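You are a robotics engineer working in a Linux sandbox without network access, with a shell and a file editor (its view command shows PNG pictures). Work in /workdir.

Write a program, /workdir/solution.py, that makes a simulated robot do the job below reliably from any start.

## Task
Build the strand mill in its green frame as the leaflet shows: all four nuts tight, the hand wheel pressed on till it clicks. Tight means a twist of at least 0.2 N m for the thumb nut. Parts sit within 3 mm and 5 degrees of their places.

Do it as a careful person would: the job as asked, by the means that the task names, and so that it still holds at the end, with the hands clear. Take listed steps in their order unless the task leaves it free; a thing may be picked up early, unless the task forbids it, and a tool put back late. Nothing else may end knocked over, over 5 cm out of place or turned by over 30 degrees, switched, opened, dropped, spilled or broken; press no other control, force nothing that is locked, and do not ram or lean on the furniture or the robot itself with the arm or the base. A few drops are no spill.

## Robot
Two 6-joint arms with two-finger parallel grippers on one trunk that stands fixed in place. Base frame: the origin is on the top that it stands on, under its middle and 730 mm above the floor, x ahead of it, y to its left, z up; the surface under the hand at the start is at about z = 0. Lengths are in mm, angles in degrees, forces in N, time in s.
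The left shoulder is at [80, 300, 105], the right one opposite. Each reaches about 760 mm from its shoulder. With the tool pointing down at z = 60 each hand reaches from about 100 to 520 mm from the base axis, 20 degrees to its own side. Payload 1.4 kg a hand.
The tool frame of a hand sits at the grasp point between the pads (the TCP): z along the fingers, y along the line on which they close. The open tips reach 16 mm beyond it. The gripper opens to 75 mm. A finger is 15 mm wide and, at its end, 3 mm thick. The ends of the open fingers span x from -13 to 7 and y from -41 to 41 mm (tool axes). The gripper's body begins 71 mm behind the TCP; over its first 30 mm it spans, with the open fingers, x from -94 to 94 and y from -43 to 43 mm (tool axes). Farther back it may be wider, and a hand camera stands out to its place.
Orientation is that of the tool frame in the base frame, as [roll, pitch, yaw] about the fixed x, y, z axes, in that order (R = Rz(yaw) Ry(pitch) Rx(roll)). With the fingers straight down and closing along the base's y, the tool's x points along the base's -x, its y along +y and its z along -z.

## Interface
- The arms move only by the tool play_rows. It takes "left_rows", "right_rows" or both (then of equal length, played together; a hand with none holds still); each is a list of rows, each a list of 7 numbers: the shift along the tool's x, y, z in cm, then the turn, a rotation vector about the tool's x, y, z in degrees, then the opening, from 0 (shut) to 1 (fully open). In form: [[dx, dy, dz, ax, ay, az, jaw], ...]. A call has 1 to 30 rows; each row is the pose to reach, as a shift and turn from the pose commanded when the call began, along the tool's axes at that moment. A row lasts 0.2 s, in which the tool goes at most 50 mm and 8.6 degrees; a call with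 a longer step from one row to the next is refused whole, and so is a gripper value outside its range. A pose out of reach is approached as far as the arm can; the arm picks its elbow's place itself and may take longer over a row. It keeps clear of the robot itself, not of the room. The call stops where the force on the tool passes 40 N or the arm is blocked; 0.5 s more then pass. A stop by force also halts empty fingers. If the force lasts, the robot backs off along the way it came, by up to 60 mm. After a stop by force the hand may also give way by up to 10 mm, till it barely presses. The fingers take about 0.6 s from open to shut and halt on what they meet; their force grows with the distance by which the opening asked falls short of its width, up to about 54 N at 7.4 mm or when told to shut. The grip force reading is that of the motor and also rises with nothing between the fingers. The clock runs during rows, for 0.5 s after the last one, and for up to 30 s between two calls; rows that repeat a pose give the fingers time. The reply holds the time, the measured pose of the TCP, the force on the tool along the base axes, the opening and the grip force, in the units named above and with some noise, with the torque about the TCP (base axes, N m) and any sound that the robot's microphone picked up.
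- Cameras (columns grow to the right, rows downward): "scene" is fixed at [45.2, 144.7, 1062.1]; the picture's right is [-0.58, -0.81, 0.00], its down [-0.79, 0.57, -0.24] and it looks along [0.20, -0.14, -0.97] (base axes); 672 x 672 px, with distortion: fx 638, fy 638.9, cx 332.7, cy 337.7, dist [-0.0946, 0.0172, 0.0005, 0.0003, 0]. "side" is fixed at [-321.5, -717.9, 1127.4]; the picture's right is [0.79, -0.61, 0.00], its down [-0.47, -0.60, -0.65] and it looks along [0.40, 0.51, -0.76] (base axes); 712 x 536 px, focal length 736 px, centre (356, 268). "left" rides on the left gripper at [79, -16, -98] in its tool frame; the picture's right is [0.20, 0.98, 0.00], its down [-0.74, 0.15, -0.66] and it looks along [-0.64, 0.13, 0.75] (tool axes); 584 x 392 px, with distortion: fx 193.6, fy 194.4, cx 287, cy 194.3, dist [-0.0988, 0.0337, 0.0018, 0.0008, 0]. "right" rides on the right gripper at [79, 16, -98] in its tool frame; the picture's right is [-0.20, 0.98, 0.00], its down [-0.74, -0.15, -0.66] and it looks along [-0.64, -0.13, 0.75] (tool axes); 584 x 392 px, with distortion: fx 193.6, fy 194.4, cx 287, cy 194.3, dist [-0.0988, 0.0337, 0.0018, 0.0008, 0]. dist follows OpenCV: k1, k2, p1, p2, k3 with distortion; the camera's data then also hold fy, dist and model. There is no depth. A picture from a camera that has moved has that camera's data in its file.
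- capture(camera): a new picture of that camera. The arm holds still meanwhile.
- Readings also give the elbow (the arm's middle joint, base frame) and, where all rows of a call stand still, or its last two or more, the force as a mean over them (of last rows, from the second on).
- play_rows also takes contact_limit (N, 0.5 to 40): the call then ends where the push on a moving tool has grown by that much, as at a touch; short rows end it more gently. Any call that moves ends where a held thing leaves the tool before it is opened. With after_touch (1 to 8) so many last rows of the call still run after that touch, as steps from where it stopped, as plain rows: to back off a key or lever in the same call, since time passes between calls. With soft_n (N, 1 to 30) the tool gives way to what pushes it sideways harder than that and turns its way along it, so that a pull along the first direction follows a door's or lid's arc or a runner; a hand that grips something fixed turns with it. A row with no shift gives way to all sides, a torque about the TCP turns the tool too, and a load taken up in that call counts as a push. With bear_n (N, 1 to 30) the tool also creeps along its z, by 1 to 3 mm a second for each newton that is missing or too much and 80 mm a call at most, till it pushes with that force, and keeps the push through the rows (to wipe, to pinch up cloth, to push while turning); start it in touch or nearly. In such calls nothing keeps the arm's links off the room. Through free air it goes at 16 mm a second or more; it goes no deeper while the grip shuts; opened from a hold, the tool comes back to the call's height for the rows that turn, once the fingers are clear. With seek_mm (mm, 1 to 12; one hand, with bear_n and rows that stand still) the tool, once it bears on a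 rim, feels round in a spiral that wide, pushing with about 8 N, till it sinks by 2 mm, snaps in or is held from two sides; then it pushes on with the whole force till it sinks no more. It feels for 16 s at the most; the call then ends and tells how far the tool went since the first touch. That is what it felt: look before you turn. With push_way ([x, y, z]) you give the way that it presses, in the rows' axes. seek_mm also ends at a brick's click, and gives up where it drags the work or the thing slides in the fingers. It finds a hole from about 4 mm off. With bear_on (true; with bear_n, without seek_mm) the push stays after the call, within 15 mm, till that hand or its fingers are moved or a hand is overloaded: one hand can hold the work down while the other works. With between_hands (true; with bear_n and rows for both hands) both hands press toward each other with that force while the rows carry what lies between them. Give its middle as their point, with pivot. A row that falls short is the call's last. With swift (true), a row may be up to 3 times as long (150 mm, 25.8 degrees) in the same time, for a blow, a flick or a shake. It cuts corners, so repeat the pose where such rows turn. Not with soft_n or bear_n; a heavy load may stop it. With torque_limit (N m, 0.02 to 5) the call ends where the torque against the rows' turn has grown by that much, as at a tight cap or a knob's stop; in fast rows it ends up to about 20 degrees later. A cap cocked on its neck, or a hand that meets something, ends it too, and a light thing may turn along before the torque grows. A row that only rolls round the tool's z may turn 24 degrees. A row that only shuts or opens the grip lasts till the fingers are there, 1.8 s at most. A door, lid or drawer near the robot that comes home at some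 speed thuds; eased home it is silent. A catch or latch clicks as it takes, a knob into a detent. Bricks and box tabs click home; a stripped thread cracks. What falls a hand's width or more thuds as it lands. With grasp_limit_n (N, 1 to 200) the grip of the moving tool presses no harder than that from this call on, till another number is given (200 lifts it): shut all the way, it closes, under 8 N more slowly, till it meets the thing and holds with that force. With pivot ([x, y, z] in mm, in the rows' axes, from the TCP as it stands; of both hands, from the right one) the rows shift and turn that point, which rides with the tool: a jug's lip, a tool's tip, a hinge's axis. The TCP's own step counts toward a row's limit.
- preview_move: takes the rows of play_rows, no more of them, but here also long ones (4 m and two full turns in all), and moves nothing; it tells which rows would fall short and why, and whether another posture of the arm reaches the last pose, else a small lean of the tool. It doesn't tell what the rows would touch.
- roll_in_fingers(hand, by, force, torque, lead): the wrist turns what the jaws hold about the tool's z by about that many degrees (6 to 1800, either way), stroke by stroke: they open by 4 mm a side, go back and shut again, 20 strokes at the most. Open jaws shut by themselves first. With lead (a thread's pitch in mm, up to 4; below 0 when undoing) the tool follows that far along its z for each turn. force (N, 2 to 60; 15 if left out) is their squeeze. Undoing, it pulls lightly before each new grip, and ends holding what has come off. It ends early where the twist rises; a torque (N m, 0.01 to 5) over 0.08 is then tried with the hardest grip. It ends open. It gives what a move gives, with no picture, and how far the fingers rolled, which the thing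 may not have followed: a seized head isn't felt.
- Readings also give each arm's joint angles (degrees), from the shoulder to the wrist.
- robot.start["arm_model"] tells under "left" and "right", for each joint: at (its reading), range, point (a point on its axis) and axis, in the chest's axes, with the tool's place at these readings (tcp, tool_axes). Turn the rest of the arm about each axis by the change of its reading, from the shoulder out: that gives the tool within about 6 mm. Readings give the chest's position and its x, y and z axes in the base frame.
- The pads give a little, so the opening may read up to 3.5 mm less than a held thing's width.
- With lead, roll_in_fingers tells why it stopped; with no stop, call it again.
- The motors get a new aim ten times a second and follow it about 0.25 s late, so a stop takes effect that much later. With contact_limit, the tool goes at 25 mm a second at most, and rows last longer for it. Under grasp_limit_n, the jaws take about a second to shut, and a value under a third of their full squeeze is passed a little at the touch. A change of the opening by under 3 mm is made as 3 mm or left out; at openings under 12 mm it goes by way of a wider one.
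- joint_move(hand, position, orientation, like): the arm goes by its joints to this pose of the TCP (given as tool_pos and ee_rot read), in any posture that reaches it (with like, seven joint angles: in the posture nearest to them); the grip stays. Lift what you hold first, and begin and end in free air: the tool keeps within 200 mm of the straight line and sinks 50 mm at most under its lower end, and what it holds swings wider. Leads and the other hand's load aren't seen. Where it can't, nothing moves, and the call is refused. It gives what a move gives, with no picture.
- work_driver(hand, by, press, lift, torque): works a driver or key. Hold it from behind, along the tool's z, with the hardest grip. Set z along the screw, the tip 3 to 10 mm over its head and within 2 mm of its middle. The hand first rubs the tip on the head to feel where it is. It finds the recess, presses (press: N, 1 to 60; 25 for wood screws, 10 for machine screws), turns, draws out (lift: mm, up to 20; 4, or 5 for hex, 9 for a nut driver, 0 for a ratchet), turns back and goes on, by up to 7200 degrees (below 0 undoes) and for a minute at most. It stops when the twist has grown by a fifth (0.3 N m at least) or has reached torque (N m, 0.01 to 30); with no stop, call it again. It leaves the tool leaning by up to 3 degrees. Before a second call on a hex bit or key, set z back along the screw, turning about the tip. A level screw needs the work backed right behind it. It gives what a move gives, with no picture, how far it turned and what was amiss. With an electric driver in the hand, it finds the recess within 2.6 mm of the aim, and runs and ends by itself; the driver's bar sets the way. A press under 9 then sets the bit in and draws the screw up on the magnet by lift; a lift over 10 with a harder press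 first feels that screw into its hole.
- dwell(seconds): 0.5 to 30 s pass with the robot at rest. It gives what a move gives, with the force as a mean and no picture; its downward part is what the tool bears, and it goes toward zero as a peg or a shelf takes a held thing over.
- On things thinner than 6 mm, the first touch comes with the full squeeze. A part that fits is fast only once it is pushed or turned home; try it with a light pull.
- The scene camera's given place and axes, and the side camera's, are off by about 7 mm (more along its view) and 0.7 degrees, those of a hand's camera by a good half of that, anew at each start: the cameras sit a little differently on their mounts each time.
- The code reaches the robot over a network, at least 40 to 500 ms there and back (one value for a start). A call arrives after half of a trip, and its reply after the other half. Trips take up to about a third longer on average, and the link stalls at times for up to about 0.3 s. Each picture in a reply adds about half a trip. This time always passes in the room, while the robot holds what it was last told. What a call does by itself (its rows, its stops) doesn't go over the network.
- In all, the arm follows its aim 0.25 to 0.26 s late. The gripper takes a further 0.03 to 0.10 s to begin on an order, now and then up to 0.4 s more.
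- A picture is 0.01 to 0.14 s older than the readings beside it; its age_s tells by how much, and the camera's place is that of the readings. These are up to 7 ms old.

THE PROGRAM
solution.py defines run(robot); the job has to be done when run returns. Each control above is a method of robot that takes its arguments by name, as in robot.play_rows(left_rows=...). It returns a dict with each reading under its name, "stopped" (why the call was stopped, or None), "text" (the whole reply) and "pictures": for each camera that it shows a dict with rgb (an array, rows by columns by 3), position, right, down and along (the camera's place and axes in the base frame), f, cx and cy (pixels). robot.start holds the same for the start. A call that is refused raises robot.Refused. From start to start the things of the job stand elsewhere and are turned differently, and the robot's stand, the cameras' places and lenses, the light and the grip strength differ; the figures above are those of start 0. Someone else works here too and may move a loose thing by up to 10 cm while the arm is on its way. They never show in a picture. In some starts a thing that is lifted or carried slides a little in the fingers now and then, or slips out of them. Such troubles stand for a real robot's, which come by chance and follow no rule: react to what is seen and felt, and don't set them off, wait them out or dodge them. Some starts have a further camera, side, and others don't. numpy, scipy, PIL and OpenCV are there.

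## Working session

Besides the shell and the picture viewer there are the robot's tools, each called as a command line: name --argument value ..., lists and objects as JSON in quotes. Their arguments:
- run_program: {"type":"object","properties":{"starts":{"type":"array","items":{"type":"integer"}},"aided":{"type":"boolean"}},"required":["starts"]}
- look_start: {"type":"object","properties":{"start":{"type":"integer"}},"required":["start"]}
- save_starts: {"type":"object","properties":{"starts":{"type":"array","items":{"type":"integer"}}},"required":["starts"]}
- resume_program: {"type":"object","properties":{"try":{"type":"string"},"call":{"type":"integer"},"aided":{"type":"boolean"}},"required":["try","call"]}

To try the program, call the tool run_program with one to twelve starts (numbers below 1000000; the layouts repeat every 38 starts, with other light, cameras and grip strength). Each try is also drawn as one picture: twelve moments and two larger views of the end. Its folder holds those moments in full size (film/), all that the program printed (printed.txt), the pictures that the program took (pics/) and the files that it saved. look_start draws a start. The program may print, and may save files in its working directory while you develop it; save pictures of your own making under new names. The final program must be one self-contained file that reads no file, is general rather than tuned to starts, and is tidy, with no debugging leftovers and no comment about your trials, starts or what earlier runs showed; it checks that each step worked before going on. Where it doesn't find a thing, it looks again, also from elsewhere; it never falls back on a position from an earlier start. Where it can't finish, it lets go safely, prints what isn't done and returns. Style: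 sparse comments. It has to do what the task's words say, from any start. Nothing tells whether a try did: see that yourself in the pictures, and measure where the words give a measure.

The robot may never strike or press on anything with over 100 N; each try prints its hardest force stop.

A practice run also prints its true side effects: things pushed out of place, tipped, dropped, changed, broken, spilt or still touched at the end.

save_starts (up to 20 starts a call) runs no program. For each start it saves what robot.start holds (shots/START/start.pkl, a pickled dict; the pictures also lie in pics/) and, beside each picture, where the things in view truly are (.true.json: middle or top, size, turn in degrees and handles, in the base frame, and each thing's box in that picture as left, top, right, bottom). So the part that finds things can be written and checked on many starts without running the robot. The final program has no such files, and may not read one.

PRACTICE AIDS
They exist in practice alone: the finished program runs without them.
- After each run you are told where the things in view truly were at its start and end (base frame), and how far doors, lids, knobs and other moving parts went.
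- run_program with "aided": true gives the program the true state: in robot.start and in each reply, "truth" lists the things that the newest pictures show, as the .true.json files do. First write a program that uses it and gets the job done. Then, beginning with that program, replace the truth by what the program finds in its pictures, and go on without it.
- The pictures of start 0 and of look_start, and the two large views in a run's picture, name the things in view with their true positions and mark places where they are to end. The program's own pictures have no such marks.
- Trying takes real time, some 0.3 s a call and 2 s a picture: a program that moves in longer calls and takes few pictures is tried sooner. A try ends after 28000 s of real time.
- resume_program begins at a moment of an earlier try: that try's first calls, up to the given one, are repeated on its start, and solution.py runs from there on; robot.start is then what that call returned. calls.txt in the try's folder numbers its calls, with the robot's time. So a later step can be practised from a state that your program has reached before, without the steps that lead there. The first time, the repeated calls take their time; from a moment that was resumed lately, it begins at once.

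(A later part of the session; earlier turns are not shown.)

```bash
cd /workdir/dev && cat arm.py parts.py; cat harness.py build.py x1.py ed.py
```

```text
# ---------------------------------------------------------------- one arm

class Trouble(Exception):
    """A step did not go as it should."""


class Barred(Trouble):
    """The robot would not take the arm all the way."""


class Arm:
    """Moves an arm in the mill's axes, and learns from its pictures how the hand differs from its readings."""

    # Doubt in: the foot, the hand on its flange, what is left over nearby; per joint offset, sag, gain and play.
    DOUBT = np.array([(16, 16, 6, 0.8, 0.8, 1.5), (1.5, 1.5, 1.5, 0.4, 0.4, 0.7), (0.5, 0.5, 0.5, 0.15, 0.15, 0.15),
                      (1, 2, 2, 2, 2, 2), (0, 0.25, 0.3, 0.4, 1.5, 0), (0.2, 1, 0.4, 0.4, 1, 0.2),
                      (0.04, 0.02, 0.02, 0.02, 0.04, 0.02)], float).ravel()
    USUAL = np.array([0, 10, 0, -30, 0, 0.0])

    def __init__(self, robot, name):
        self.robot, self.name, self.side = robot, name, 1 if name == "left" else -1
        x, y, _ = np.add(robot.start["arm_model"][name]["point"][0], robot.start["chest position"])
        self.base = self.origin = flat(x, y)
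        self.x, self.P = np.zeros(42), np.diag(self.DOUBT ** 2)
        self.x[[36, 40]] = -0.07
        self.q, self.play, self.trim = None, np.zeros(6), np.zeros(6)
        self.part = self.grip = self.width = self.refuge = self.trying = None
        self.sounds, self.snags = [], []
        self.parked = np.array([62.0 * self.side, -5, -25, -19, 0, 0])
        self.note(robot.start)
        self.aim, self.jaw = self.read, self.gap
        shot = Shot(robot.start["pictures"][name])
        self.lens = self.listed_lens = inv(self.read) @ shot.T
        self.find_fingers(shot)

    def find_fingers(self, shot):
        T = inv(self.lens)
        scene = [(placed(FINGERS[-1][:3], pose(-EY * self.gap / 2)) + placed(FINGERS[1][:3], pose(EY * self.gap / 2)), T),
                 ([box((-94, 4), pm(60), (-101, -60), "finger")], T)]
        fit = Fit(shot, scene, 0, adjoint(self.listed_lens) @ spread(4, 0.4), (16, 10, 6, 4, 3, 2, 2), inv(self.listed_lens))
        print(self.name, 'fingers %.2f' % fit.score, inv(fit.T)[:3, 3] - self.listed_lens[:3, 3])  #D
        if fit.score > 0.3:
            self.lens = inv(fit.T)

    def note(self, reply):
        self.reply, self.gap = reply, reply[self.name + "_finger_gap"]
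        self.force = np.array(reply.get(self.name + "_mean force", reply[self.name + "_ft_force"]), float)
        self.sounds += [reply["heard"]] if reply.get("heard") else []
        self.torque = np.array(reply[self.name + "_wrist_torque"], float)
        turned = Rotation.from_euler("xyz", reply[self.name + "_ee_rot"], degrees=True).as_matrix()
        self.moved_to(pose(reply[self.name + "_tool_pos"], turned))

    def moved_to(self, read):
        q = joints(inv(self.base) @ read)
        if self.q is not None:
            step = q - self.q
            self.play = np.clip(self.play + np.sign(step) * np.maximum(np.abs(step) - 0.06, 0) / 0.08, -1, 1)
            keep = np.ones(42)
            keep[12:18] = np.exp(-norm(step) / 25)
            self.x *= keep
            self.P = self.P * np.outer(keep, keep) + np.diag((1 - keep ** 2) * self.DOUBT ** 2)
        self.read, self.q = read, q

    def bend(self, q, x):
        """What to add to read joint angles."""
        offset, sag, gain, play = np.moveaxis(x[..., 18:].reshape(*x.shape[:-1], 4, 6), -2, 0)
        torque = gravity(q, self.part.kind.mass if self.part else 0) - (0, 8, 5.5, 0.3, 0, 0)
        return offset + sag * torque + gain * np.radians(q - self.USUAL) + play * self.play

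    def tool_for(self, x):
        return self.origin @ twist(x[..., :6]) @ chain(self.q + self.bend(self.q, x))[..., 6, :, :] @ twist(
            x[..., 6:12] + x[..., 12:18])

    @property
    def tool(self):
        return self.tool_for(self.x)

    @property
    def foot(self):
        return self.origin @ twist(self.x[:6])

    def solve(self, tools, rough=False):
        """The readings at which the hand would truly be in these poses."""
        true = joints(inv(self.foot) @ tools @ inv(twist(self.x[6:12] + self.x[12:18])))
        if rough:
            return true - self.x[18:24] - self.x[30:36] * np.radians(true - self.USUAL)
        return true - self.bend(true - self.bend(true, self.x), self.x)

    def body(self, parked=False):
        links = self.foot @ chain(self.parked if parked else joints(inv(self.foot) @ self.tool))
        return [(LIMBS[k], links[k]) for k in range(5)] + hand_scene(links[6], self.gap) + [(WRIST, links[6])]

    def run(self, qs, jaws=None, **options):
        """Plays one row for each set of joint angles."""
        jaws = np.full(len(qs), self.jaw) if jaws is None else jaws
        poses = self.base @ chain(np.clip(qs, LOWEST - (0, 20, 10, 0, 0, 0) + 0.3, HIGHEST - 0.3))[:, 6]
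        for k in range(0, len(poses), 30):
            steps = untwist(inv(self.aim) @ poses[k:k + 30]) * (0.1, 0.1, 0.1, 1, 1, 1)
            rows = np.c_[steps, np.clip(np.array(jaws[k:k + 30]) / 75, 0, 1)]
            try:
                self.note(self.robot.play_rows(**{self.name + "_rows": rows.tolist()}, **options))
            except self.robot.Refused as refusal:
                raise Trouble(f"the {self.name} arm refused a move: {refusal}") from refusal
            self.aim, self.jaw = poses[k:k + 30][-1], jaws[k:k + 30][-1]
            stopped = self.reply["stopped"]
            if stopped:
                self.aim, self.trim = self.read, np.zeros(6)
                if "torque_limit" in options and "torque" in stopped:
                    return True
                raise Trouble(f"the {self.name} arm {stopped}")
            if np.abs(steps).max() > 0.01 and any("out of reach" in key for key in self.reply):
                self.aim_here()
                raise Barred(f"the {self.name} arm fell short")
            if self.part and self.jaw == 0 and not self.holds():
                raise Trouble(f"the {self.part.kind.name} slipped out")
        return False

    def aim_here(self):
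        """Makes the pose where the hand is the commanded one."""
        self.aim, self.trim = self.read, np.zeros(6)
        position, orientation, like = (self.reply[f"{self.name}_{key}"] for key in ("tool_pos", "ee_rot", "joint angles"))
        with contextlib.suppress(self.robot.Refused):
            self.note(self.robot.joint_move(hand=self.name, position=position, orientation=orientation, like=like))

    def follow(self, qs, pace=42, **options):
        """Goes along a line of joint angles at so many mm a row, and more gently near its ends."""
        qs = np.vstack([joints(inv(self.base) @ self.aim), qs])
        qs = np.vstack([np.linspace(a, b, int(np.abs(b - a).max()) + 2)[1:] for a, b in zip(qs, qs[1:])])
        tools = chain(np.vstack([joints(inv(self.base) @ self.aim), qs]))[:, 6]
        steps = untwist(inv(tools[:-1]) @ tools[1:])
        length, angle = norm(steps[:, :3], axis=1), norm(steps[:, 3:], axis=1)
        gone = np.cumsum(length + angle)
        speed = np.minimum(pace, 6 + 0.7 * np.minimum(gone, gone[-1] - gone))
        clock = np.r_[0, np.cumsum(np.maximum(length / speed, angle / np.minimum(8, speed / 2)) + 1e-6)]
        ticks = np.linspace(0, clock[-1], int(clock[-1]) + 2)[1:]
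        qs = np.vstack([joints(inv(self.base) @ self.aim), qs])
        rows = np.column_stack([np.interp(ticks, clock, column) for column in qs.T])
        return self.run(np.vstack([rows, rows[-1]]), **options)

    def slide(self, goal, pace=20, **options):
        """Moves the hand straight to a pose."""
        start = self.tool
        step = untwist(inv(start) @ goal)
        shares = np.linspace(0, 1, int(norm(step) / 8) + 2)[1:, None]
        return self.follow(self.solve(start @ twist(step * shares)) + self.trim, pace, **options)

    def reach(self, goal, within=1.0, tries=4, pace=20):
        """Slides to a pose and makes up for what the joints lack; gives what is left."""
        for k in range(tries):
            try:
                self.slide(goal, pace)
            except Barred:
                say('barred', self.robot.n, untwist(inv(goal) @ self.tool))  #D
                return untwist(inv(goal) @ self.tool)
            miss = untwist(inv(goal) @ self.tool)
            if max(norm(miss[:3]), norm(miss[3:]) * 0.7) < within or k == tries - 1:
                return miss
            self.trim = np.clip(self.trim + 0.7 * (self.solve(goal) - self.q), -3, 3)

    def set_jaw(self, gap, rows=2, **options):
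        return self.run(np.tile(joints(inv(self.base) @ self.aim), (rows, 1)), np.full(rows, float(gap)), **options)

    def own_room(self, q, gap):
        """How far the hand stays from where the robot bars it: round each foot and round its own upper arm."""
        links, span = chain(q), 2 * abs(self.base[1, 3])
        points = np.array([(0, 1, 7), (0, -1, 7), (78, -20 * self.side, -136), (-29, 0, -67)])
        points = carry(links[..., 6, :, :], points + np.multiply.outer(gap, np.outer((0.5, -0.5, 0, 0), EY)))
        upper = carry(inv(links[..., 1, :, :]), points)
        points[..., 1] = (points[..., 1] + span / 2) % span - span / 2
        rods = ((upper, EZ * 9, EZ * 264, 11), (points, EZ * 0, EZ * 116, 0), (points, (0, -85, 23), (0, 85, 23), 18))
        return np.min([norm(p - np.clip(p, lo, hi), axis=-1) + thin - (71, 71, 82, 129) for p, lo, hi, thin in rods], (0, -1))

    def qualms(self, tools):
        """A cost for poses near those that have given trouble."""
        return sum(12 * (norm(tools[..., :3, 3] - snag[:3, 3], axis=-1) < 25)
                   * ramp((tools[..., :3, :3] * snag[:3, :3]).sum((-1, -2)), 2.7, 3) for snag in self.snags)

    def is_parked(self):
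        return np.abs(self.q - self.parked).max() < 10

    def holds(self):
        return self.gap > min(self.width - 4.5, self.width / 2)

    def back_out(self):
        """Draws the hand back, the way it went in, to where it last was free."""
        if self.refuge:
            point, way = self.refuge
            depth = (self.tool[:3, 3] - point) @ way
            if depth > 2:
                self.slide(shifted(self.tool, -way * depth), 10)

    def look(self):
        shot = Shot(self.robot.capture(camera=self.name)["pictures"][self.name])
        self.moved_to(shot.T @ inv(self.listed_lens))
        shot.T = self.tool @ self.lens
        return shot

    def in_view(self, held=True):
        """What of the hand, and in it, the camera sees."""
        T = inv(self.lens)
        return hand_scene(T, self.gap) + ([(self.part.kind.solids, T @ self.grip)] if self.part and held else [])

    def sight(self, shot, solids, T, others, reaches, free=np.zeros((6, 1)), start=None, least=0.3):
        """Fits a thing, free to have the given twists, and learns from it; the fit gets the thing's pose."""
        def seen(x, at):
            return inv(self.tool_for(x) @ self.lens) @ at

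        expected = seen(self.x, T)
        H = untwist(inv(expected) @ seen(self.x + 0.01 * np.eye(42), T)).T / 0.01
        noise = spread(0.25, 0.08) ** 2
        S = H @ self.P @ H.T + free @ free.T + noise
        fit = Fit(shot, [(solids, expected if start is None else start)] + list(others), 0,
                  np.linalg.cholesky(S), reaches, expected)
        fit.place = shot.T @ fit.T
        fit.good = fit.score > (least / 2.5 if fit.agree > 0.6 else least) and fit.count > 12 and fit.surprise < 9
        if fit.good:
            pull, x = np.zeros(6), self.x
            for _ in range(3):
                fit.place = T @ twist(free @ free.T @ pull)
                pull += np.linalg.solve(S, untwist(inv(seen(x, fit.place)) @ fit.T) - noise @ pull)
                x = self.x + self.P @ H.T @ pull
            info = fit.info * min(1, 80 / fit.count)
            gain = self.P @ H.T
            self.x, self.P = x, self.P - gain @ info @ inv(np.eye(6) + S @ info) @ gain.T
            self.P = (self.P + self.P.T) / 2
            shot.T = self.tool @ self.lens
        return fit

# ---------------------------------------------------------------- the kit, in the mill's axes:
# x from the guide's pocket toward the towers, y along the rollers (the wheel is at -y), z up

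TOWER_Y, STUD_X, SLOT_Z, POST_Z, STUD_Z, POCKET_X = 45.0, 26.0, 45.3, 128.3, 147.2, -58.0
SHAFT_END = -78.5
TIP, PAD = 16.0, 6.0


def frame_shape():
    solids = [box((-74.8, 49.8), pm(79.8), (0.6, 11.2), "green", bevel=1.5),
              box((-68, -48), pm(27), (11.2, 31.9), "green", bevel=1.5, cuts=[box((-61.6, -54.4), pm(20.6), (16, 31.9))])]
    for s in (-1, 1):
        ys = s * 39, s * 51
        solids.append(box(pm(37), ys, (11.2, SLOT_Z), "green", bevel=1.5))
        for t in (-1, 1):
            solids += [box((t * 10.3, t * 37), ys, (SLOT_Z, POST_Z), "green", bevel=1.5),
                       prism(ring(t * STUD_X, s * TOWER_Y, 2.9, 16), POST_Z, STUD_Z, "steel"),
                       prism(ring(t * 50.5 - 12.5, s * 68, 6.7, 6), 11.2, 15.9, "steel")]
    return solids


def block_shape(height, paint, grooves):
    cuts = [box((s * 9.9, s * 14.4), pm(6.42), pm(height / 2)) for s in (-1, 1)]
    cuts += [prism([(x, s * (height / 2 + z)) for x, z in ring(0, 0, 5.5, 20) if z < 1e-6], *pm(9.35), axis=1)
             for s in grooves]
    return [box(pm(14.4), pm(9.35), pm(height / 2), paint, bevel=0.4, cuts=cuts)]


def roller_shape(paint, end):
    return [prism(ring(0, 0, 15, 32), -34, 34, paint, axis=1, bevel=0.5),
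            prism(ring(0, 0, 5), end, 56.5, "steel", axis=1, bevel=0.8)]


def bore(x, y, r, lo, hi, axis=2):
    return prism(ring(x, y, r, 16), lo, hi, axis=axis)


FRAME = frame_shape()
CRADLE = [box(pm(55), pm(60), (0, 6), "wood")] + [
    box(pm(52), (s * 42, s * 50), (6, 26), "wood", cuts=[box((x - 6, x + 6), (s * 42, s * 50), (20, 26)) for x in pm(32)])
    for s in (-1, 1)]
RACK = [box(pm(29), pm(52), (0, 4.6), "wood")] + [box((s * 12, s * 18), pm(50), (4.6, 14), "wood") for s in (-1, 1)]
STAND = [box(pm(16), pm(36), (0, 19.8), "wood", bevel=1)]


def turns(axis, count):
    return np.array([pose(R=rot(axis * 360 * k / count)) for k in range(count)])


def product(a, b):
    return (a[:, None] @ b).reshape(-1, 4, 4)


class Kind:
    """A sort of part: its shape, the turns that leave it the same, how it can lie and how it can be pinched."""

    def __init__(self, name, solids, same, rests, pinches, mass=0.0):
        self.name, self.solids, self.same, self.mass = name, solids, same, mass
        self.paint = solids[0].paint
        self.corners = np.vstack([s.points for s in solids])
        self.size = norm(self.corners, axis=1).max()
        self.rests = [pose(EZ * -(self.corners @ rot(v).T)[:, 2].min(), rot(v)) for v in rests]
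        grasps, widths, costs = [], [], []
        for axis, width, spot, cost in pinches:
            along = EY if axis[2] else EZ
            start = np.column_stack([np.cross(axis, along), axis, along])
            for angle in np.arange(0, 360, 7.5):
                R = rot(axis * angle) @ start
                grasps.append(pose(np.array(spot) - (TIP - PAD) * R[:, 2], R))
                widths.append(width)
                costs.append(cost)
        self.grasps, self.widths, self.costs = np.array(grasps), np.array(widths), np.array(costs)

    def yaws(self, rest, step):
        """The headings that make a difference to a part that lies so."""
        up = rest[2, :3]
        return range(0, 360 // (self.same[:, :3, :3] @ up @ up > 0.999).sum(), step)

    def turnover(self, A, B):
        """The angle between the ways up of two poses of the part."""
        return np.degrees(np.arccos(np.clip(((A @ self.same)[:, 2, :3] @ B[2, :3]).max(), -1, 1)))

    def apart(self, A, B):
        """Distance and angle between two poses of the part."""
        return norm(A[:3, 3] - B[:3, 3]), norm(rotvec(inv(A) @ B @ self.same), axis=1).min()


def block_pinches(height, ends):
    return [(EY, 18.8, (0, 0, s * (height / 2 - depth)), 0.0) for s in ends for depth in (4, 7)] + [
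        (EY, 18.8, (0, 0, 0), 0.5), (EX, 29, (0, 0, 0), 6.0), (EZ, height, (0, 0, 0), 6.0)]


HALF_X, HALF_Y, HALF_Z = (turns(axis, 2) for axis in np.eye(3))
UPRIGHT, OVER, ON_X, ON_Y = (0, 0, 0), (0, 180, 0), (0, 90, 0), (90, 0, 0)
BRASS = Kind("brass block", block_shape(26, "brass", (1,)), HALF_Z, (UPRIGHT, OVER, ON_X, ON_Y),
             block_pinches(26, (1, -1)), 0.09)
SPACER = Kind("spacer block", block_shape(31, "black", (1, -1)), product(HALF_Z, HALF_Y), (UPRIGHT, ON_X, ON_Y),
              block_pinches(31, (1,)))
STEEL = Kind("steel roller", roller_shape("steel", SHAFT_END), turns(EY, 36), (UPRIGHT,),
             [(s * EX, 30, (0, y, 0), abs(y) / 10) for s in (1, -1) for y in (0, -10, 10)], 0.4)
RED = Kind("red roller", roller_shape("red", -56.5), product(turns(EY, 36), HALF_Z), (UPRIGHT,),
           [(EX, 30, (0, y, 0), abs(y) / 10) for y in (0, -10, 10)], 0.12)
BAR = Kind("clamp bar", [box(pm(38), pm(9), pm(4), "steel", bevel=0.5, cuts=[bore(x, 0, 3.9, -4, 4) for x in pm(STUD_X)])],
           product(HALF_Z, HALF_Y), (UPRIGHT, ON_Y),
           [(EY, 18, (0, 0, 3), 0.0), (EY, 18, (7, 0, 3), 4.0), (EY, 18, (0, 0, 5.5), 4.0), (EZ, 8, (0, 4, 0), 6.0)], 0.08)
NUT = Kind("thumb nut", [prism(ring(0, 0, 13, 12, 15), -3, 8, "black", cuts=[bore(0, 0, 3.3, -3, 8)]),
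                         prism(ring(0, 0, 7, 16), -8, -3, "black", cuts=[bore(0, 0, 3.3, -8, -3)])],
           turns(EZ, 24), (UPRIGHT, (42, 0, 0), ON_Y, OVER), [(EY, 25.1, (0, 0, z), cost) for z, cost in ((2, 0.0), (-1.5, 5.0))])
WHEEL = Kind("hand wheel", [prism(ring(0, 0, 27, 40), -7.5, 7.5, "brown", bevel=1.7),
                            prism(ring(0, 0, 11), -24.5, -7.5, "brown", bevel=1.9, cuts=[bore(0, 0, 5, -24.5, -7.5)])],
             turns(EZ, 36), (UPRIGHT, (46, 0, 0), ON_Y, OVER), [(EY, 54, (0, 0, 0), 0.0), (EY, 22, (0, 0, -18), 12.0)])
GUIDE = Kind("strand guide", [box(pm(3), pm(20), pm(41), "blue", bevel=0.5,
                                  cuts=[bore(y, 30, 2.25, -3, 3, axis=0) for y in (-12, 0, 12)])],
             HALF_Z, (ON_X, ON_Y), [(EY, 40, (x, 0, z), x) for x in (0, 4.5, 6.5) for z in (32, 20)]
             + [(EX, 6, (0, 0, 30), 1.0), (EX, 6, (0, 10, 20), 6.0)])

# ================================================================ DEV HARNESS
import pickle, io, time, traceback, base64, zlib
np.set_printoptions(precision=2, suppress=True, linewidth=200)
LOG, NOTES = [], []
INJECT = []


def _named():
    out = {}
    for n, v in globals().items():
        if isinstance(v, (Kind, type)) and getattr(v, '__module__', None) == Kind.__module__ or n in ('FRAME', 'CRADLE', 'RACK', 'STAND', 'LEAFLET'):
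            out[n] = v
        if isinstance(v, Kind):
            out[n + '.solids'] = v.solids
    for k, h in enumerate(HOLDERS):
        out['H%d' % k] = h
    return out


def freeze(obj):
    names = {id(v): n for n, v in _named().items()}
    class P(pickle.Pickler):
        def persistent_id(s, o):
            if isinstance(o, Logged): return 'robot'
            if isinstance(o, Shot) and o is not getattr(obj, 'overhead', None): return 'none'
            if isinstance(o, Shot): return ('shot', cv2.imencode('.jpg', np.uint8(np.clip(o.rgb * 128, 0, 255)), [cv2.IMWRITE_JPEG_QUALITY, 93])[1], np.packbits(o.hidden), {k: v for k, v in o.__dict__.items() if k in ('T', 'focal', 'centre', 'dist', 'size')})
            return names.get(id(o))
    f = io.BytesIO(); P(f).dump(obj); return zlib.compress(f.getvalue(), 1)


def thaw(data, robot=None):
    names = _named(); names['robot'] = robot; names['none'] = None
    class U(pickle.Unpickler):
        def persistent_load(s, n):
            if isinstance(n, str): return names[n]
            o = Shot.__new__(Shot); o.__dict__.update(n[3]); o.rgb = np.float32(cv2.imdecode(n[1], -1)) / 128
            o.hidden = np.unpackbits(n[2])[:o.rgb[..., 0].size].reshape(o.rgb.shape[:2]) > 0
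            return o
    return U(io.BytesIO(zlib.decompress(data) if data[:1] == b'x' else data)).load()


class Logged:
    def __init__(s, robot, first=0):
        s.r, s.start, s.Refused, s.n = robot, robot.start, robot.Refused, first
        LOG.append((first, 'start', {}, s.slim(robot.start)))

    def slim(s, r):
        r = dict(r)
        r['pictures'] = {c: dict(p, rgb=cv2.imencode('.png', np.asarray(p['rgb']))[1]) for c, p in r['pictures'].items()}
        return r

    def inject(s, k):
        key = [a for a in k if a.endswith('_rows')][0]
        rows = np.array(k[key])
        if rows[-1, 6] > 0 or 'torque_limit' in k or np.abs(rows[:, :6]).max() < 0.8: return
        if INJECT[0] >= len(rows):
            INJECT[0] -= len(rows); return
        at = INJECT.pop(0); keep = INJECT[:]; INJECT.clear()
        gap = [l[3] for l in LOG if key[:-5] + '_finger_gap' in l[3]][-1][key[:-5] + '_finger_gap']
        rows = np.vstack([rows, [rows[-1]] * 3])[:min(at + 3, 27)]; at = len(rows) - 3
        rows[at:, 6] = min(1, (gap + 9) / 75)
        rows = np.vstack([rows, [rows[-1]] * 3])
        s.play_rows(**{key: rows.tolist()})
        r = s.play_rows(**{key: [[0] * 7] * 3})
        say('injected slip', s.n, 'gap', r[key[:-5] + '_finger_gap'], r[key[:-5] + '_tool_pos'])
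        INJECT[:] = keep
        return dict(r, stopped='injected: the held thing left the tool')

    def __getattr__(s, name):
        def call(**k):
            if name == 'play_rows' and INJECT:
                r = s.inject(k)
                if r: return r
            s.n += 1
            r = getattr(s.r, name)(**k)
            LOG.append((s.n, name, k, s.slim(r)))
            if r.get('stopped'): (print if 'torque_limit' in k else say)('!stopped', s.n, r['stopped'][:100])
            if r.get('heard'): say('!sound', s.n, r['heard'])
            return r
        return call


CHECK = {}


def mark(job, tag):
    CHECK[job.robot.n] = tag, freeze(job)
    print('#', job.robot.n, tag, 't=%.0f' % max(a.reply['time_s'] for a in job.arms))


def NOTE(tag, shot, fit):
    o = fit.outline
    if len(o.points) and hasattr(o, 'trust'):
        NOTES.append((getattr(shot, 'n', LOG[-1][0]), tag, shot.pixels(carry(fit.T, o.points)).astype(np.float32), o.trust.astype(np.float16), o.miss(shot, fit.T).astype(np.float16), fit.T))


def TRUE(job, arm, name, near, shoot=True):
    """true pose of the named thing nearest to a mill point, in mill axes"""
    if shoot: arm.look()
    ts = LOG[-1][3].get('truth') or []
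    for r in [LOG[-1][3]] + [l[3] for l in LOG]:
        for t in r.get('truth') or []:
            if 'frame' in t['name']: job.__dict__.setdefault('_frame', t)
    best = None
    F = job.__dict__.get('_F')
    if F is None: return None
    for t in ts:
        if name in t['name']:
            p = carry(inv(F), t['centre'])
            if best is None or norm(p - near) < norm(best[0] - near): best = p, t['yaw'], t['tilt'], {k: v for k, v in t.items() if k not in ('name', 'centre', 'size', 'yaw', 'tilt', 'foot_top_z', 'box')}
    return best


_run = globals().get('run')


_print = print
OUT = io.StringIO()


def print(*a, **k):
    _print(*a, **k, file=OUT if QUIET else None)


QUIET = False


def say(*a):
    print('>>', *a)
    if QUIET: _print(*a)


def run(robot):
    global QUIET
    QUIET = True
    t0 = time.process_time()
    robot = Logged(robot, RESUME[0] if RESUME else 0)
    try:
        if RESUME:
            job = thaw(zlib.decompress(base64.b64decode(RESUME[1])), robot)
            experiment(job)
        elif 'experiment' in globals():
            experiment(Job(robot))
        else:
            _run(robot)
    except Exception:
        print(traceback.format_exc()); say(robot.n, traceback.format_exc()[-260:])
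    say('calls', robot.n, 'cpu %.0f' % (time.process_time() - t0))
    open('out.txt', 'w').write(OUT.getvalue())
    pickle.dump((LOG, NOTES, CHECK), open('log.pkl', 'wb'))
"""build.py [final] [exp.py] [run start call]"""
import sys,re,pickle,glob,base64,zlib
MODS=['geo','see','parts','chain','room','find','arm','bench','plan','job']
a=sys.argv[1:]
src=''.join(open(f'/workdir/dev/{m}.py').read() for m in MODS)
if a[:1]==['final']:
    src='\n'.join(l for l in src.split('\n') if not l.rstrip().endswith('#D'))
else:
    src+=open('/workdir/dev/harness.py').read()
    if a and a[0].endswith('.py'): src+='\n'+open(a.pop(0)).read()
    res=None
    if a:
        run,st,call=a
        ck=pickle.load(open(glob.glob(f'/workdir/runs/{int(run):03d}_start{st}*/log.pkl')[0],'rb'))[2][int(call)]
        print('resume at',ck[0]);res=(int(call),base64.b64encode(zlib.compress(ck[1])).decode())
    src+=f'\nRESUME = {res!r}\n'
compile(src,'s','exec');open('/workdir/solution.py','w').write(src);print(src.count('\n'),'lines')
def experiment(job):
    try:
        if not RESUME:
            job.survey()
            mark(job,'surveyed')
        job.build()
    except Trouble as t:
        say('GAVE UP',t)
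    finally:
        say('done',sum(s.done for st in job.steps for s in st),'of 16')
    job.stand_down()
def sub(f,a,b,cnt=1):
    s=open(f).read(); assert s.count(a)>=1,(f,a); assert cnt!=1 or s.count(a)==1,(f,a,s.count(a)); open(f,'w').write(s.replace(a,b))
def between(f,a,b,new):
    s=open(f).read(); i=s.index(a); j=s.index(b,i) if b else len(s); open(f,'w').write(s[:i]+new+s[j:])
```

```bash
cd /workdir/dev && cat bench.py
```

```text
# ---------------------------------------------------------------- what is where

KIT = {BRASS: 4, SPACER: 2, NUT: 4, WHEEL: 1, STEEL: 1, RED: 1, BAR: 2, GUIDE: 1}
SWINGS = 62, 100, 20


class Part:
    """A part is astray while it may lie in any way, and askew while it lies on something other than the table."""

    def __init__(self, kind, T, holder=None, astray=False, askew=False):
        self.kind, self.T, self.holder, self.astray, self.askew = kind, T, holder, astray, askew
        self.state, self.seen_by, self.sure, self.shifts = "loose", None, False, 0


def lean(heading_, forward):
    return rot(EZ * heading_) @ rot(-EY * forward) @ DOWN


def posture_cost(q):
    room = leeway(q)
    return np.where(room > 3.5, (np.maximum(14 - room, 0) / 4) ** 2, np.inf)


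class Bench:
    """The arms, what stands on the table, and ways round it."""

    def __init__(self, robot):
        self.robot = robot
        self.arms = [Arm(robot, name) for name in ("left", "right")]
        self.parts, self.holders, self.shots, self.fallen, self.mirages = [], {}, [], set(), []
        self.leaflet = self.overhead = self.lost_at = self.still = None
        self.empty = []
        self.margin, self.squeeze = 25.0, 0.0
        self.random = np.random.default_rng(0)

    def robot_items(self, but=None, parked=False):
        centre = np.mean([arm.foot @ inv(arm.base) for arm in self.arms], 0)
        items = [(MAST, flat(*centre[:2, 3], 0, heading(centre)))]
        items += [(FOOT, flat(*arm.foot[:2, 3], 0, heading(arm.foot))) for arm in self.arms]
        return items + [item for arm in self.arms if arm is not but for item in arm.body(parked)]

    def things(self, but=()):
        items = [(holder.solids, T) for holder, T in self.holders.items()]
        return items + [(p.kind.solids, p.T) for p in self.parts if p.state != "held" and p not in but]

    def room(self, arm, but=(), now=False):
        """What an arm has to keep clear of: now, or with the other arm parked."""
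        items = [(FRAME, np.eye(4), self.margin)] + [(solids, np.eye(4), 0.0) for solids in BEYOND]
        loose = [p for p in self.parts if p.state == "loose" and not p.holder and p not in but]
        items += [(solids, T, self.margin) for solids, T in self.things([*but, *loose])]
        items += [(p.kind.solids, p.T, self.margin - self.squeeze) for p in loose]
        items += [(solids, T, self.margin + (3.0 if solids is FOOT else 8.0 if solids is MAST else 45.0))
                  for solids, T in self.robot_items(arm, parked=not now)]
        unseen = ([box((90, 300), pm(330), (0, 270))], np.eye(4), 0.0)
        items.append(unseen if self.leaflet is None else (LEAFLET, self.leaflet, 8.0 + self.margin - 2 * self.squeeze))
        return Room(items, 2.5 * self.margin)

    def around(self, shot, but=(), frame=True):
        """The things that may hide others in a shot."""
        view = inv(shot.T)
        return [(solids, view @ T) for solids, T in [(FRAME, np.eye(4))] * frame + self.things(but)]

    def hide(self, shot, arm=None):
        view = inv(shot.T)
        shot.hidden |= silhouette(shot, [(solids, view @ T) for solids, T in self.robot_items(arm)], 3)
        if arm:
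            body = [box((-94, 8), pm(75), (-130, -55), "finger")]
            shot.hidden |= silhouette(shot, arm.in_view() + [(body, inv(arm.lens))], 2)
        return shot

    def in_reach(self, p):
        near = min(norm(p[:2] - arm.foot[:2, 3]) for arm in self.arms)
        at = carry(self.arms[0].base @ inv(self.arms[0].foot), p)
        return near < 680 and at[0] > -20 and norm(p[:2]) < 600 and p[0] < 330

    # ------------------------------------------------------------ getting about

    def travel(self, arm, goal, jaw=None, way=-EZ):
        """Takes the hand round everything to a pose, from which it will go in along a way; a load is carried low."""
        jaw = arm.jaw if jaw is None else jaw
        gap, held = max(arm.gap, jaw), arm.part and (arm.part.kind.solids, arm.grip)
        room, foot = self.room(arm, now=True), arm.foot
        ends = np.array([arm.tool, goal])
        slack = room.clearance(arm, ends, gap, held, fine=False)
        nodes = list(joints(inv(foot) @ ends))
        for T, q in zip(ends, nodes[:2]):
            nodes += [joints(inv(foot) @ shifted(T, EZ * dz)) for dz in (20, 45, 80, 125, 175)]
            nodes += [joints(inv(foot) @ T @ pose(-EZ * dz)) for dz in (30, 70)]
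            nodes += [q - (0, back, 0, 0, 0, 0) for back in (10, 20, 35)]
            nodes += [(q[0], -25, 0, -15, 0, roll) for roll in (0, q[5])]

        def line(a, b):
            return np.linspace(a, b, int(np.abs((b - a) * (2, 2, 1.5, 1, 1, 0.6)).max() / 3.5) + 2)

        def free(a, b, wide):
            tools = foot @ chain(line(a, b))[:, 6]
            away = np.array([norm(untwist(inv(T) @ tools), axis=1) for T in ends])
            need = np.minimum(wide, (slack[:, None] - 1.5 + 0.14 * away).min(0))
            return (room.clearance(arm, tools, gap, held, False, need) >= need).all()

        for wide in (16, 16, 10, 6):
            nodes = nodes[:2] + [np.array(q, float) for q in nodes[2:] if leeway(np.array(q)) > 6]
            high = np.maximum(chain(np.array(nodes))[:, 6, 2, 3] - 220, 0) * (0.4 if held else 0)
            cost = norm((np.array(nodes)[:, None] - np.array(nodes)) * (1.5, 1.5, 1.2, 0.8, 0.8, 0.6), axis=2)
            cost += 4 + high + high[:, None]
            known = set()
            while True:
                before = dijkstra(cost, indices=1, return_predecessors=True)[1]
                if before[0] < 0:
                    break
                path = [0]
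                while path[-1] != 1:
                    path.append(before[path[-1]])
                for a, b in zip(path, path[1:]):
                    if (a, b) not in known and not free(nodes[a], nodes[b], wide):
                        cost[a, b] = cost[b, a] = 0
                        break
                    known.add((a, b))
                else:
                    qs = np.vstack([line(nodes[a], nodes[b])[1:] for a, b in zip(path, path[1:])])
                    arm.jaw, arm.refuge = jaw, None
                    arm.trim *= bool(arm.part)
                    arm.follow(arm.solve(foot @ chain(qs)[:, 6]) + arm.trim)
                    arm.refuge = goal[:3, 3], way
                    return
            nodes += list(np.array(nodes)[self.random.integers(2, size=24)]
                          + self.random.normal((0, -15, 0, 0, 0, 0), (12, 15, 15, 15, 15, 25), (24, 6)))
        raise Trouble(f"no free way for the {arm.name} arm")

    def park(self, arm):
        if not arm.is_parked():
            self.travel(arm, arm.foot @ chain(arm.parked)[6])

    def use(self, arm):
        for other in self.arms:
            if other is not arm:
                self.park(other)

    def viewpoints(self, arm, point, distance, screens):
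        """Poses, best first, from which the hand's camera sees a point well."""
        bearing = np.degrees(np.arctan2(*(point - arm.foot[:3, 3])[1::-1]))
        ray = unit(np.array([-0.36, 0.1 * arm.side, 1]))
        tools, costs = [], []
        for swing, forward, share in itertools.product(range(-100, 101, 20), range(-10, 51, 10), (0.85, 1, 1.25, 1.6, 2.1)):
            R = lean(bearing + swing, forward)
            tools.append(pose(point - R @ (arm.lens[:3, 3] + ray * distance * share), R))
            costs.append((swing / 50) ** 2 + ((forward - 10) / 16) ** 2 + (np.log(share) / 0.2) ** 2)
        tools = np.array(tools)
        qs = arm.solve(tools, rough=True)
        costs = np.array(costs) + posture_cost(qs)
        ways = unit(carry(tools, arm.lens[:3, 3][None])[:, 0] - point)
        for solids, T in screens:
            lines = carry(inv(T), point + ways[:, None] * np.arange(25, 200, 4)[:, None])
            costs += 12 * ramp(hull(solids).distance(lines, 12), 12, 0)
        room = self.room(arm)
        costs += 10 * ramp(arm.own_room(qs, 75), 35, 15) + arm.qualms(tools)
        while np.isfinite(costs).any():
            k = costs.argmin()
            costs[k] = np.inf
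            if room.clearance(arm, tools[k], 75, None, False, 14)[0] >= 14:
                costs += 30 * ramp(ways @ ways[k], 0.85, 0.95)
                yield tools[k]

    def views(self, arm, point, distance, count=1, screened=True):
        """Pictures of a point from so many different sides."""
        screens = [(FRAME, np.eye(4))] + [(p.kind.solids, p.T) for p in self.parts if p.state == "placed"]
        for T in itertools.islice(self.viewpoints(arm, point, distance, screens if screened else ()), count):
            self.use(arm)
            try:
                self.travel(arm, T, 75)
            except Trouble:
                say('no view', traceback.format_exc()[-90:], self.robot.n)  #D
                arm.snags.append(T)
                continue
            yield self.hide(arm.look(), arm)

    def nearest_arm(self, point):
        return min(self.arms, key=lambda arm: abs(norm(point[:2] - arm.foot[:2, 3]) - 230))

    # ------------------------------------------------------------ looking round

    def sight_frame(self, arm, shot):
        """Sets the arm's calibration by the frame, if a shot shows enough of it."""
        others = arm.in_view() + self.around(shot, frame=False)
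        before = arm.tool  #D
        fit = arm.sight(shot, FRAME, np.eye(4), others, (5, 3, 2, 2), least=0.4) if self.margin < 10 else None
        if fit is None or not fit.good:
            start = cover(shot, FRAME, inv(shot.T), 45 if self.margin > 10 else 15)[2]
            fit = arm.sight(shot, FRAME, np.eye(4), others, (20, 14, 9, 6, 4, 3, 2, 2), start=start, least=0.4)
        print('  frame %s %.2f n%.0f s%.1f' % (arm.name, fit.score, fit.count, fit.surprise), fit.good, self.robot.n, untwist(inv(before) @ arm.tool))  #D
        NOTE('frame', shot, fit)  #D
        return fit.good

    def from_above(self, swing):
        """A picture of the scene camera, with the folded arms swung so far outward."""
        for arm in self.arms:
            if abs(arm.q[0] - swing * arm.side) > 5:
                arm.follow([(swing * arm.side, *arm.parked[1:])])
        shot = Shot(self.robot.capture(camera="scene")["pictures"]["scene"])
        if self.overhead is not None:
            shot.T = self.overhead.T
        return self.hide(shot)

    def find_mill(self):
        """Lifts the arms out of the way and finds the frame in the scene camera."""
        for arm in self.arms:
            back = min(range(0, 60, 5), key=lambda d: abs(chain(arm.q - (0, d, 0, 0, 0, 0))[6, 2, 3] - 340))
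            high = arm.q - (0, back, 0, 0, 0, 0)
            arm.follow([high, (high[0], *arm.parked[1:]), arm.parked])
        for swing in SWINGS:
            shot = self.from_above(swing)
            points = blobs(shot, "green", 30, 12, 90, lambda p: 0 < p[0] < 650 and abs(p[1]) < 450)
            fit = best_fit(shot, FRAME, np.eye(4), points[:6], range(-90, 91, 10), 50, loose=3)
            if fit and fit.score > 0.35:
                for arm in self.arms:
                    arm.origin = inv(fit.place) @ arm.base
                shot.T, self.overhead = inv(fit.T), shot
                return shot
        raise Trouble("the green frame is not to be seen")

    def spot_leaflet(self):
        T, merit = find_leaflet(self.shots)
        print('leaflet', T[:2, 3], heading(T), merit)  #D
        if merit > 0.55:
            self.leaflet = T

    def hunches(self):
        """Where a part that has dropped may have come to sit."""
        homes = [(kind, T @ home) for holder, T in self.holders.items() for kind, home in holder.parts]
        homes += [(seat.kind, seat.out(seat.T, seat.stop)) for seat in self.empty]
        return [(kind, T) for kind, T in homes if all(p.state == "held" or p.astray or norm(p.T[:3, 3] - T[:3, 3]) > 9 for p in self.parts)]

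    def make_out(self, shot, kind, point, reach, astray, but=()):
        kinds = [other for other in KIT if other.paint == kind.paint != "steel" or other is kind]
        return identify(shot, kinds, point, reach, [(FRAME, np.eye(4))] + self.things(but), astray, self.hunches() if astray else [])

    def odds_at(self, point):
        return 1.0 if self.lost_at is None else 1 / (1 + (norm(point - self.lost_at) / 250) ** 2)

    def spot_things(self, shot):
        """Adds the holders and loose parts in a shot that are not known yet."""
        view, hidden = inv(shot.T), shot.hidden

        def plain(p):
            far = norm(shot.T[:3, 3] - p)
            return self.in_reach(p) and shot.T[2, 3] - p[2] > 0.42 * far and far < 2.4 * shot.focal[0]

        def unknown(p):
            taken = [q.T[:3, 3] for q in self.parts if q.state == "loose" and not q.holder]
            return plain(p) and all(norm((p - q)[:2]) > 24 for q in taken) and all(norm((p - q)[:2]) > 15 for q in self.mirages)

        def new(p):
            uv = self.overhead.project(p)
            still = self.lost_at is not None and self.still is not None and self.overhead.shows(uv) and self.still[int(uv[1]), int(uv[0])]
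            return unknown(p) and not still

        def cover_up(paints):
            scene = [([s for s in solids if s.paint in paints], T) for solids, T in self.around(shot)]
            shot.hidden = hidden | silhouette(shot, scene + [(LEAFLET, view @ T) for T in [self.leaflet] if T is not None], 2)

        for holder in HOLDERS:
            if holder not in self.holders:
                cover_up(PAINTS)
                fit = find_holder(shot, holder, plain)
                if fit and fit.score > 0.3 and fit.share > 0.3:
                    self.holders[holder] = fit.place
                    self.parts += [Part(kind, fit.place @ T, holder) for kind, T in holder.parts]
                    print('holder', holder.paint, fit.place[:2, 3], heading(fit.place), '%.2f %.2f' % (fit.score, fit.share))  #D
        for kind in KIT:
            astray = kind in self.fallen and kind in self.missing()
            if astray or kind is BRASS or kind in self.missing() and kind in (SPACER, NUT, WHEEL):
                z, least, most, alike = PATCHES[kind.paint]
                cover_up((kind.paint, *alike) if astray else PAINTS)
                allowed = new if astray else unknown
                points = busy_spots(shot, z, allowed) if kind.paint == "steel" else blobs(shot, kind.paint, z, least, most, allowed)
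                homes = [T[:3, 3] for other, T in self.hunches() if astray and other is kind and shot.shows(shot.project(T[:3, 3]), 15)]
                shot.hidden = hidden if astray else shot.hidden
                fits = [fit for p in points + homes for fit in self.make_out(shot, kind, p, 25, astray)[:1]]
                for fit in sorted(fits, key=lambda f: -f.merit * self.odds_at(f.place[:3, 3])):
                    print('  spot', fit.kind.name, fit.place[:3, 3], 'm%.0f s%.2f h%.2f' % (fit.merit, fit.score, fit.share), self.robot.n)  #D
                    at = fit.place[:3, 3]
                    possible = allowed(at) or unknown(at) and any(norm(at - home) < 10 for home in homes)
                    if possible and plausible(fit, astray) and (fit.kind in self.missing() or kind.paint != "steel"):
                        self.parts.append(Part(fit.kind, fit.place, None, astray, fit.askew))
                        (say if astray else print)('part', fit.kind.name, fit.place[:3, 3], round(heading(fit.place)), '%.1f %.2f %.2f' % (fit.place[2, 2], fit.score, fit.share), self.robot.n)  #D
        shot.hidden = hidden

    def in_plain_view(self, shot, part):
        points = carry(inv(shot.T) @ part.T, part.kind.corners[::max(1, len(part.kind.corners) // 12)] * 0.8)
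        uv = shot.pixels(points)
        if points[:, 2].min() < 30 or norm(points[0]) > 2 * shot.focal[0] or not shot.shows(uv, 10).all():
            return False
        screens = self.around(shot, [part]) + [(LEAFLET, inv(shot.T) @ self.leaflet)] * (self.leaflet is not None)
        column, row = uv.astype(int).T
        return ((cast(screens, unit(points))[0] > norm(points, axis=1)) & ~shot.hidden[row, column]).mean() > 0.85

    def forget(self, part):
        self.parts.remove(part)
        if part.sure or part.holder:
            self.fallen.add(part.kind)
            self.lost_at, self.still = part.T[:3, 3] * (1, 1, 0) + EZ * 15, None
        (say if part.sure else print)('forget', part.kind.name, part.T[:3, 3], self.robot.n)  #D

    def review(self, shot):
        """Brings the loose parts that a shot shows up to date; one is gone where only the bare table shows."""
        for part in list(self.parts):
            if part.state == "loose" and not part.holder and self.in_plain_view(shot, part):
                colours = shot.rgb[silhouette(shot, [(part.kind.solids, inv(shot.T) @ part.T)], 2) & ~shot.hidden]
                low, high = np.percentile(colours, (10, 90), axis=0)
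                print('  review', part.kind.name, part.T[:3, 3], '%.2f' % (low / high).min())  #D
                if (low / high).min() > 0.75 and low.min() > 0.5:
                    self.forget(part)
                elif not (part.astray or part.askew or part.seen_by) and part.kind.paint != "steel":
                    rest = pose(EZ * part.T[2, 3], part.T[:3, :3])
                    _, share, T = next(guesses(shot, part.kind.solids, rest, part.T[:3, 3], [0], 14))
                    part.T = T if share > 0.2 else part.T
        self.spot_things(shot)

    def missing(self):
        return [h for h in HOLDERS if h not in self.holders] + [
            kind for kind, count in KIT.items() if sum(p.kind is kind for p in self.parts) < count]

    def glances(self):
        """Pictures from above, and of where a part was lost."""
        self.use(None)
        shot = self.from_above(SWINGS[0])
        self.still = unchanged(shot, self.overhead)
        yield shot
        if self.lost_at is not None:
            yield from self.views(self.nearest_arm(self.lost_at), self.lost_at, 200, 2)
            self.use(None)
        yield from map(self.from_above, SWINGS[1:])

    def search(self, kind):
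        """Glances round for all that is missing, and goes over the table from near by while a holder or one of a kind is."""
        for shot in self.glances():
            self.review(shot)
            if not self.missing():
                return
        spots = [np.array([x, y, 15.0]) for y in range(-480, 481, 160) for x in (-300, -110, 80)]
        for spot in sorted(filter(self.in_reach, spots), key=lambda p: -self.odds_at(p)):
            if not {kind, *HOLDERS} & {*self.missing()}:
                return
            for shot in self.views(self.nearest_arm(spot), spot, 260):
                self.review(shot)

    def survey(self):
        self.shots = [self.find_mill()]
        self.spot_leaflet()
        self.spot_things(self.shots[0])
        for margin, distance, count in ((25.0, 300, 1), (6.0, 250, 3)):
            self.margin = margin
            for arm in self.arms:
                for shot in self.views(arm, EZ * 60, distance, count, screened=False):
                    if self.sight_frame(arm, shot) and count > 1:
                        self.shots.append(shot)
        self.margin = 0.0
        self.spot_leaflet()
        for shot in self.shots:
            if self.missing():
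                self.spot_things(shot)
```

```bash
cd /workdir/dev && grep -n "def table_doubt" -A12 find.py see.py; grep -n "^def cover" -A32 find.py see.py; cat plan.py | sed -n 1,75p
```

```text
find.py:41:def table_doubt(T, mm=12, degrees=10, loose=1.0):
find.py-42-    """The twists of a thing that stands on the table, or that may be so much looser in its height and tilt."""
find.py-43-    upright = pose(R=T[:3, :3].T)
find.py-44-    return adjoint(upright) @ np.diag([mm, mm, min(2 * loose, 8), 0.5 * loose, 0.5 * loose, degrees])
find.py-45-
find.py-46-
find.py-47-def guesses(shot, solids, rest, point, yaws, reach, middle=(0, 0, 0)):
find.py-48-    """Level poses near the ray to a point, as (gain, share, pose), by how well they cover their paints."""
find.py-49-    view = inv(shot.T)
find.py-50-    point = shot.on_plane(shot.project(point), carry(rest, middle)[2])
find.py-51-    pixels = int(reach * shot.focal[0] / max(carry(view, point)[2], 40)) + 2
find.py-52-    for yaw in yaws:
find.py-53-        T = flat(*point[:2], 0, yaw) @ flat(-middle[0], -middle[1]) @ rest
see.py:250:def cover(shot, solids, T, reach):
see.py-251-    """Turns a pose about the lens till the solids cover their paints (bare steel: their edges) best.
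see.py-252-    Gives the gain, the share met and the pose."""
see.py-253-    drawn = [(s, outline_of(shot, s, T)) for s in sorted(solids, key=lambda s: carry(T, s.middle)[2] - s.middle[2], reverse=True)]
see.py-254-    if T[2, 3] < 25 or any(polygon is None for _, polygon in drawn):
see.py-255-        return 0.0, 0.0, T
see.py-256-    corners = np.vstack([polygon for _, polygon in drawn])[:, 0] // 8
see.py-257-    lo, hi = np.maximum(corners.min(0) - 5, 0), np.minimum(corners.max(0) + 6, shot.size)
see.py-258-    if (hi - lo).min() < 8:
see.py-259-        return 0.0, 0.0, T
see.py-260-    labels = np.zeros((hi - lo)[::-1], np.uint8)
see.py-261-    for solid, polygon in drawn:
see.py-262-        cv2.fillConvexPoly(labels, (polygon - lo * 8).astype(np.int32), PAINTS.index(solid.paint) + 1, shift=3)
see.py-263-    around = cv2.dilate(labels, np.ones((9, 9), np.uint8)) > cv2.dilate(labels, np.ones((3, 3), np.uint8)) * 16
see.py-264-    start, stop = np.maximum(lo - reach, 0), np.minimum(hi + reach, shot.size)
see.py-265-    window = np.s_[start[1]:stop[1], start[0]:stop[0]]
see.py-266-    gain, area, seen = 0.0, 1, ~shot.hidden[window]
see.py-267-    paints = {s.paint for s in solids} - {"steel"}
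see.py-268-    for paint in paints:
see.py-269-        inside = labels == PAINTS.index(paint) + 1
see.py-270-        mask = shot.masks[paint][window]
see.py-271-        gain += cv2.matchTemplate((2 * mask - 1) * seen, inside.astype(np.float32), cv2.TM_CCORR)
see.py-272-        gain -= cv2.matchTemplate(mask * seen, around.astype(np.float32), cv2.TM_CCORR) / 2
see.py-273-        area += inside.sum()
see.py-274-    if not paints:
see.py-275-        for cut in solids[0].cuts:
see.py-276-            cv2.fillConvexPoly(labels, (outline_of(shot, cut, T) - lo * 8).astype(np.int32), 0, shift=3)
see.py-277-        edges = edge_field(1 + 0.2 * (labels > 0))
see.py-278-        grey = cv2.matchTemplate(shot.masks["steel"][window], np.float32(labels > 0), cv2.TM_CCORR) / ((labels > 0).sum() + 1)
see.py-279-        gain = cv2.matchTemplate(shot.edges[window] * seen[..., None], edges, cv2.TM_CCORR) * ramp(grey, 0.2, 0.7)
see.py-280-        area += (edges ** 2).sum()
see.py-281-    _, best, _, at = cv2.minMaxLoc(gain)
see.py-282-    old, new = shot.rays([(lo + hi) / 2, (lo + hi) / 2 + start + at - lo])

# ---------------------------------------------------------------- choosing how to take a part

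LIFT = 32.0
SKEWS = twist(np.array([(0, 0, 0, a, b, c) for a, b in ((0, 0), (11, 0), (-11, 0), (0, 11), (0, -11)) for c in (0, 15, -15)], float))
TILTS = np.array([[pose(R=rot(way * angle)) for way in (EX, -EX, EY, -EY)] for angle in range(0, 61, 6)])


class Seat:
    """Where a part belongs. Distances count back against the way in: where the part meets the seat's mouth, where it
    is clear of the frame, from where it may slide in alone, and where it stops till it is turned or pressed."""

    def __init__(self, name, kind, T, mouth, clear, fall=0.0, stop=0.0, way=-EZ):
        self.name, self.kind, self.T, self.way = name, kind, T, way
        self.mouth, self.clear, self.fall, self.stop = mouth, clear, fall, stop
        self.part, self.done = None, False

    def out(self, T, distance):
        return shifted(T, -self.way * distance)


def seats():
    """The leaflet's steps in order, each a list of places to fill."""
    towers = (("left", TOWER_Y), ("right", -TOWER_Y))
    return [
        [Seat(f"lower {n} brass block", BRASS, pose((0, y, 58.3)), 83, 99, 24) for n, y in towers],
        [Seat("steel roller", STEEL, pose((0, 0, 71)), 15, 86, 6)],
        [Seat(f"{n} spacer block", SPACER, pose((0, y, 86.8)), 57, 73, 12) for n, y in towers],
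        [Seat("red roller", RED, pose((0, 0, 102)), 15, 56, 3)],
        [Seat(f"upper {n} brass block", BRASS, pose((0, y, 115.3), rot(OVER)), 26, 42, 9) for n, y in towers],
        [Seat(f"{n} clamp bar", BAR, pose((0, y, 132.3)), 19, 33, 6) for n, y in towers],
        [Seat(f"{m} {n} thumb nut", NUT, pose((x, y, 144.3)), 11, 27, stop=5.7)
         for m, x in (("back", STUD_X), ("front", -STUD_X)) for n, y in towers],
        [Seat("hand wheel", WHEEL, pose((0, SHAFT_END - 9.5, 71), rot((90, 0, 0))), 15, 31, stop=2, way=EY)],
        [Seat("strand guide", GUIDE, pose((POCKET_X, 0, 57)), 16, 31, 6)]]


def tightness(room):
    return np.where(room > 1.2, np.maximum(8 - room, 0) ** 2 / 7, np.inf)


def opening(width):
    return np.minimum(75.0, width + 16)


def skewed(T):
    """Poses that the fingers may take a part to be in, as it will give way to them."""
    return pose(T[:3, 3]) @ SKEWS @ pose(R=T[:3, :3])


def tipped(kind, place, rest):
    """Poses on the table from which a part falls into a rest."""
    poses = place @ TILTS @ rest
    poses[..., 2, 3] -= carry(poses, kind.corners)[..., 2].min(-1)
    heights = poses[..., 2, :] @ (*kind.solids[0].points.mean(0), 1)
    rising = np.minimum.accumulate(np.diff(heights, axis=0)) > 0
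    return np.vstack([poses[0, :1]] + [poses[k][rising[k + 1]] for k in (3, 8)])


class Ends:
    """The grasps of a part at one end of a move: costs by posture at once, and by room as they are asked for.
    Where the part may have several poses, the others cost so much for each degree from the first."""

    def __init__(self, arm, room, kind, poses, seat=None, held=False, among=True, price=1.0):
        self.arm, self.room, self.kind, self.seat = arm, room, kind, seat
        self.grasps, self.widths, self.extra = (inv(arm.grip)[None], [arm.width], 0) if held else (
            kind.grasps, kind.widths, kind.costs)
        poses = np.reshape(poses, (-1, 4, 4))
        self.T, self.same, self.poses = poses[0], np.tile(kind.same, (len(poses), 1, 1)), product(poses, kind.same)
        self.tools = self.poses[:, None] @ self.grasps
        self.costs = np.full(self.tools.shape[:2], np.inf)
        self.checked, self.falls = np.zeros(self.costs.shape, bool), np.zeros(self.costs.shape)
        usable = (self.tools[..., 2, 2] < -0.2) & among
        if usable.any():
            self.costs[usable] = self.posture_costs(self.tools[usable], (usable * self.widths)[usable])
```

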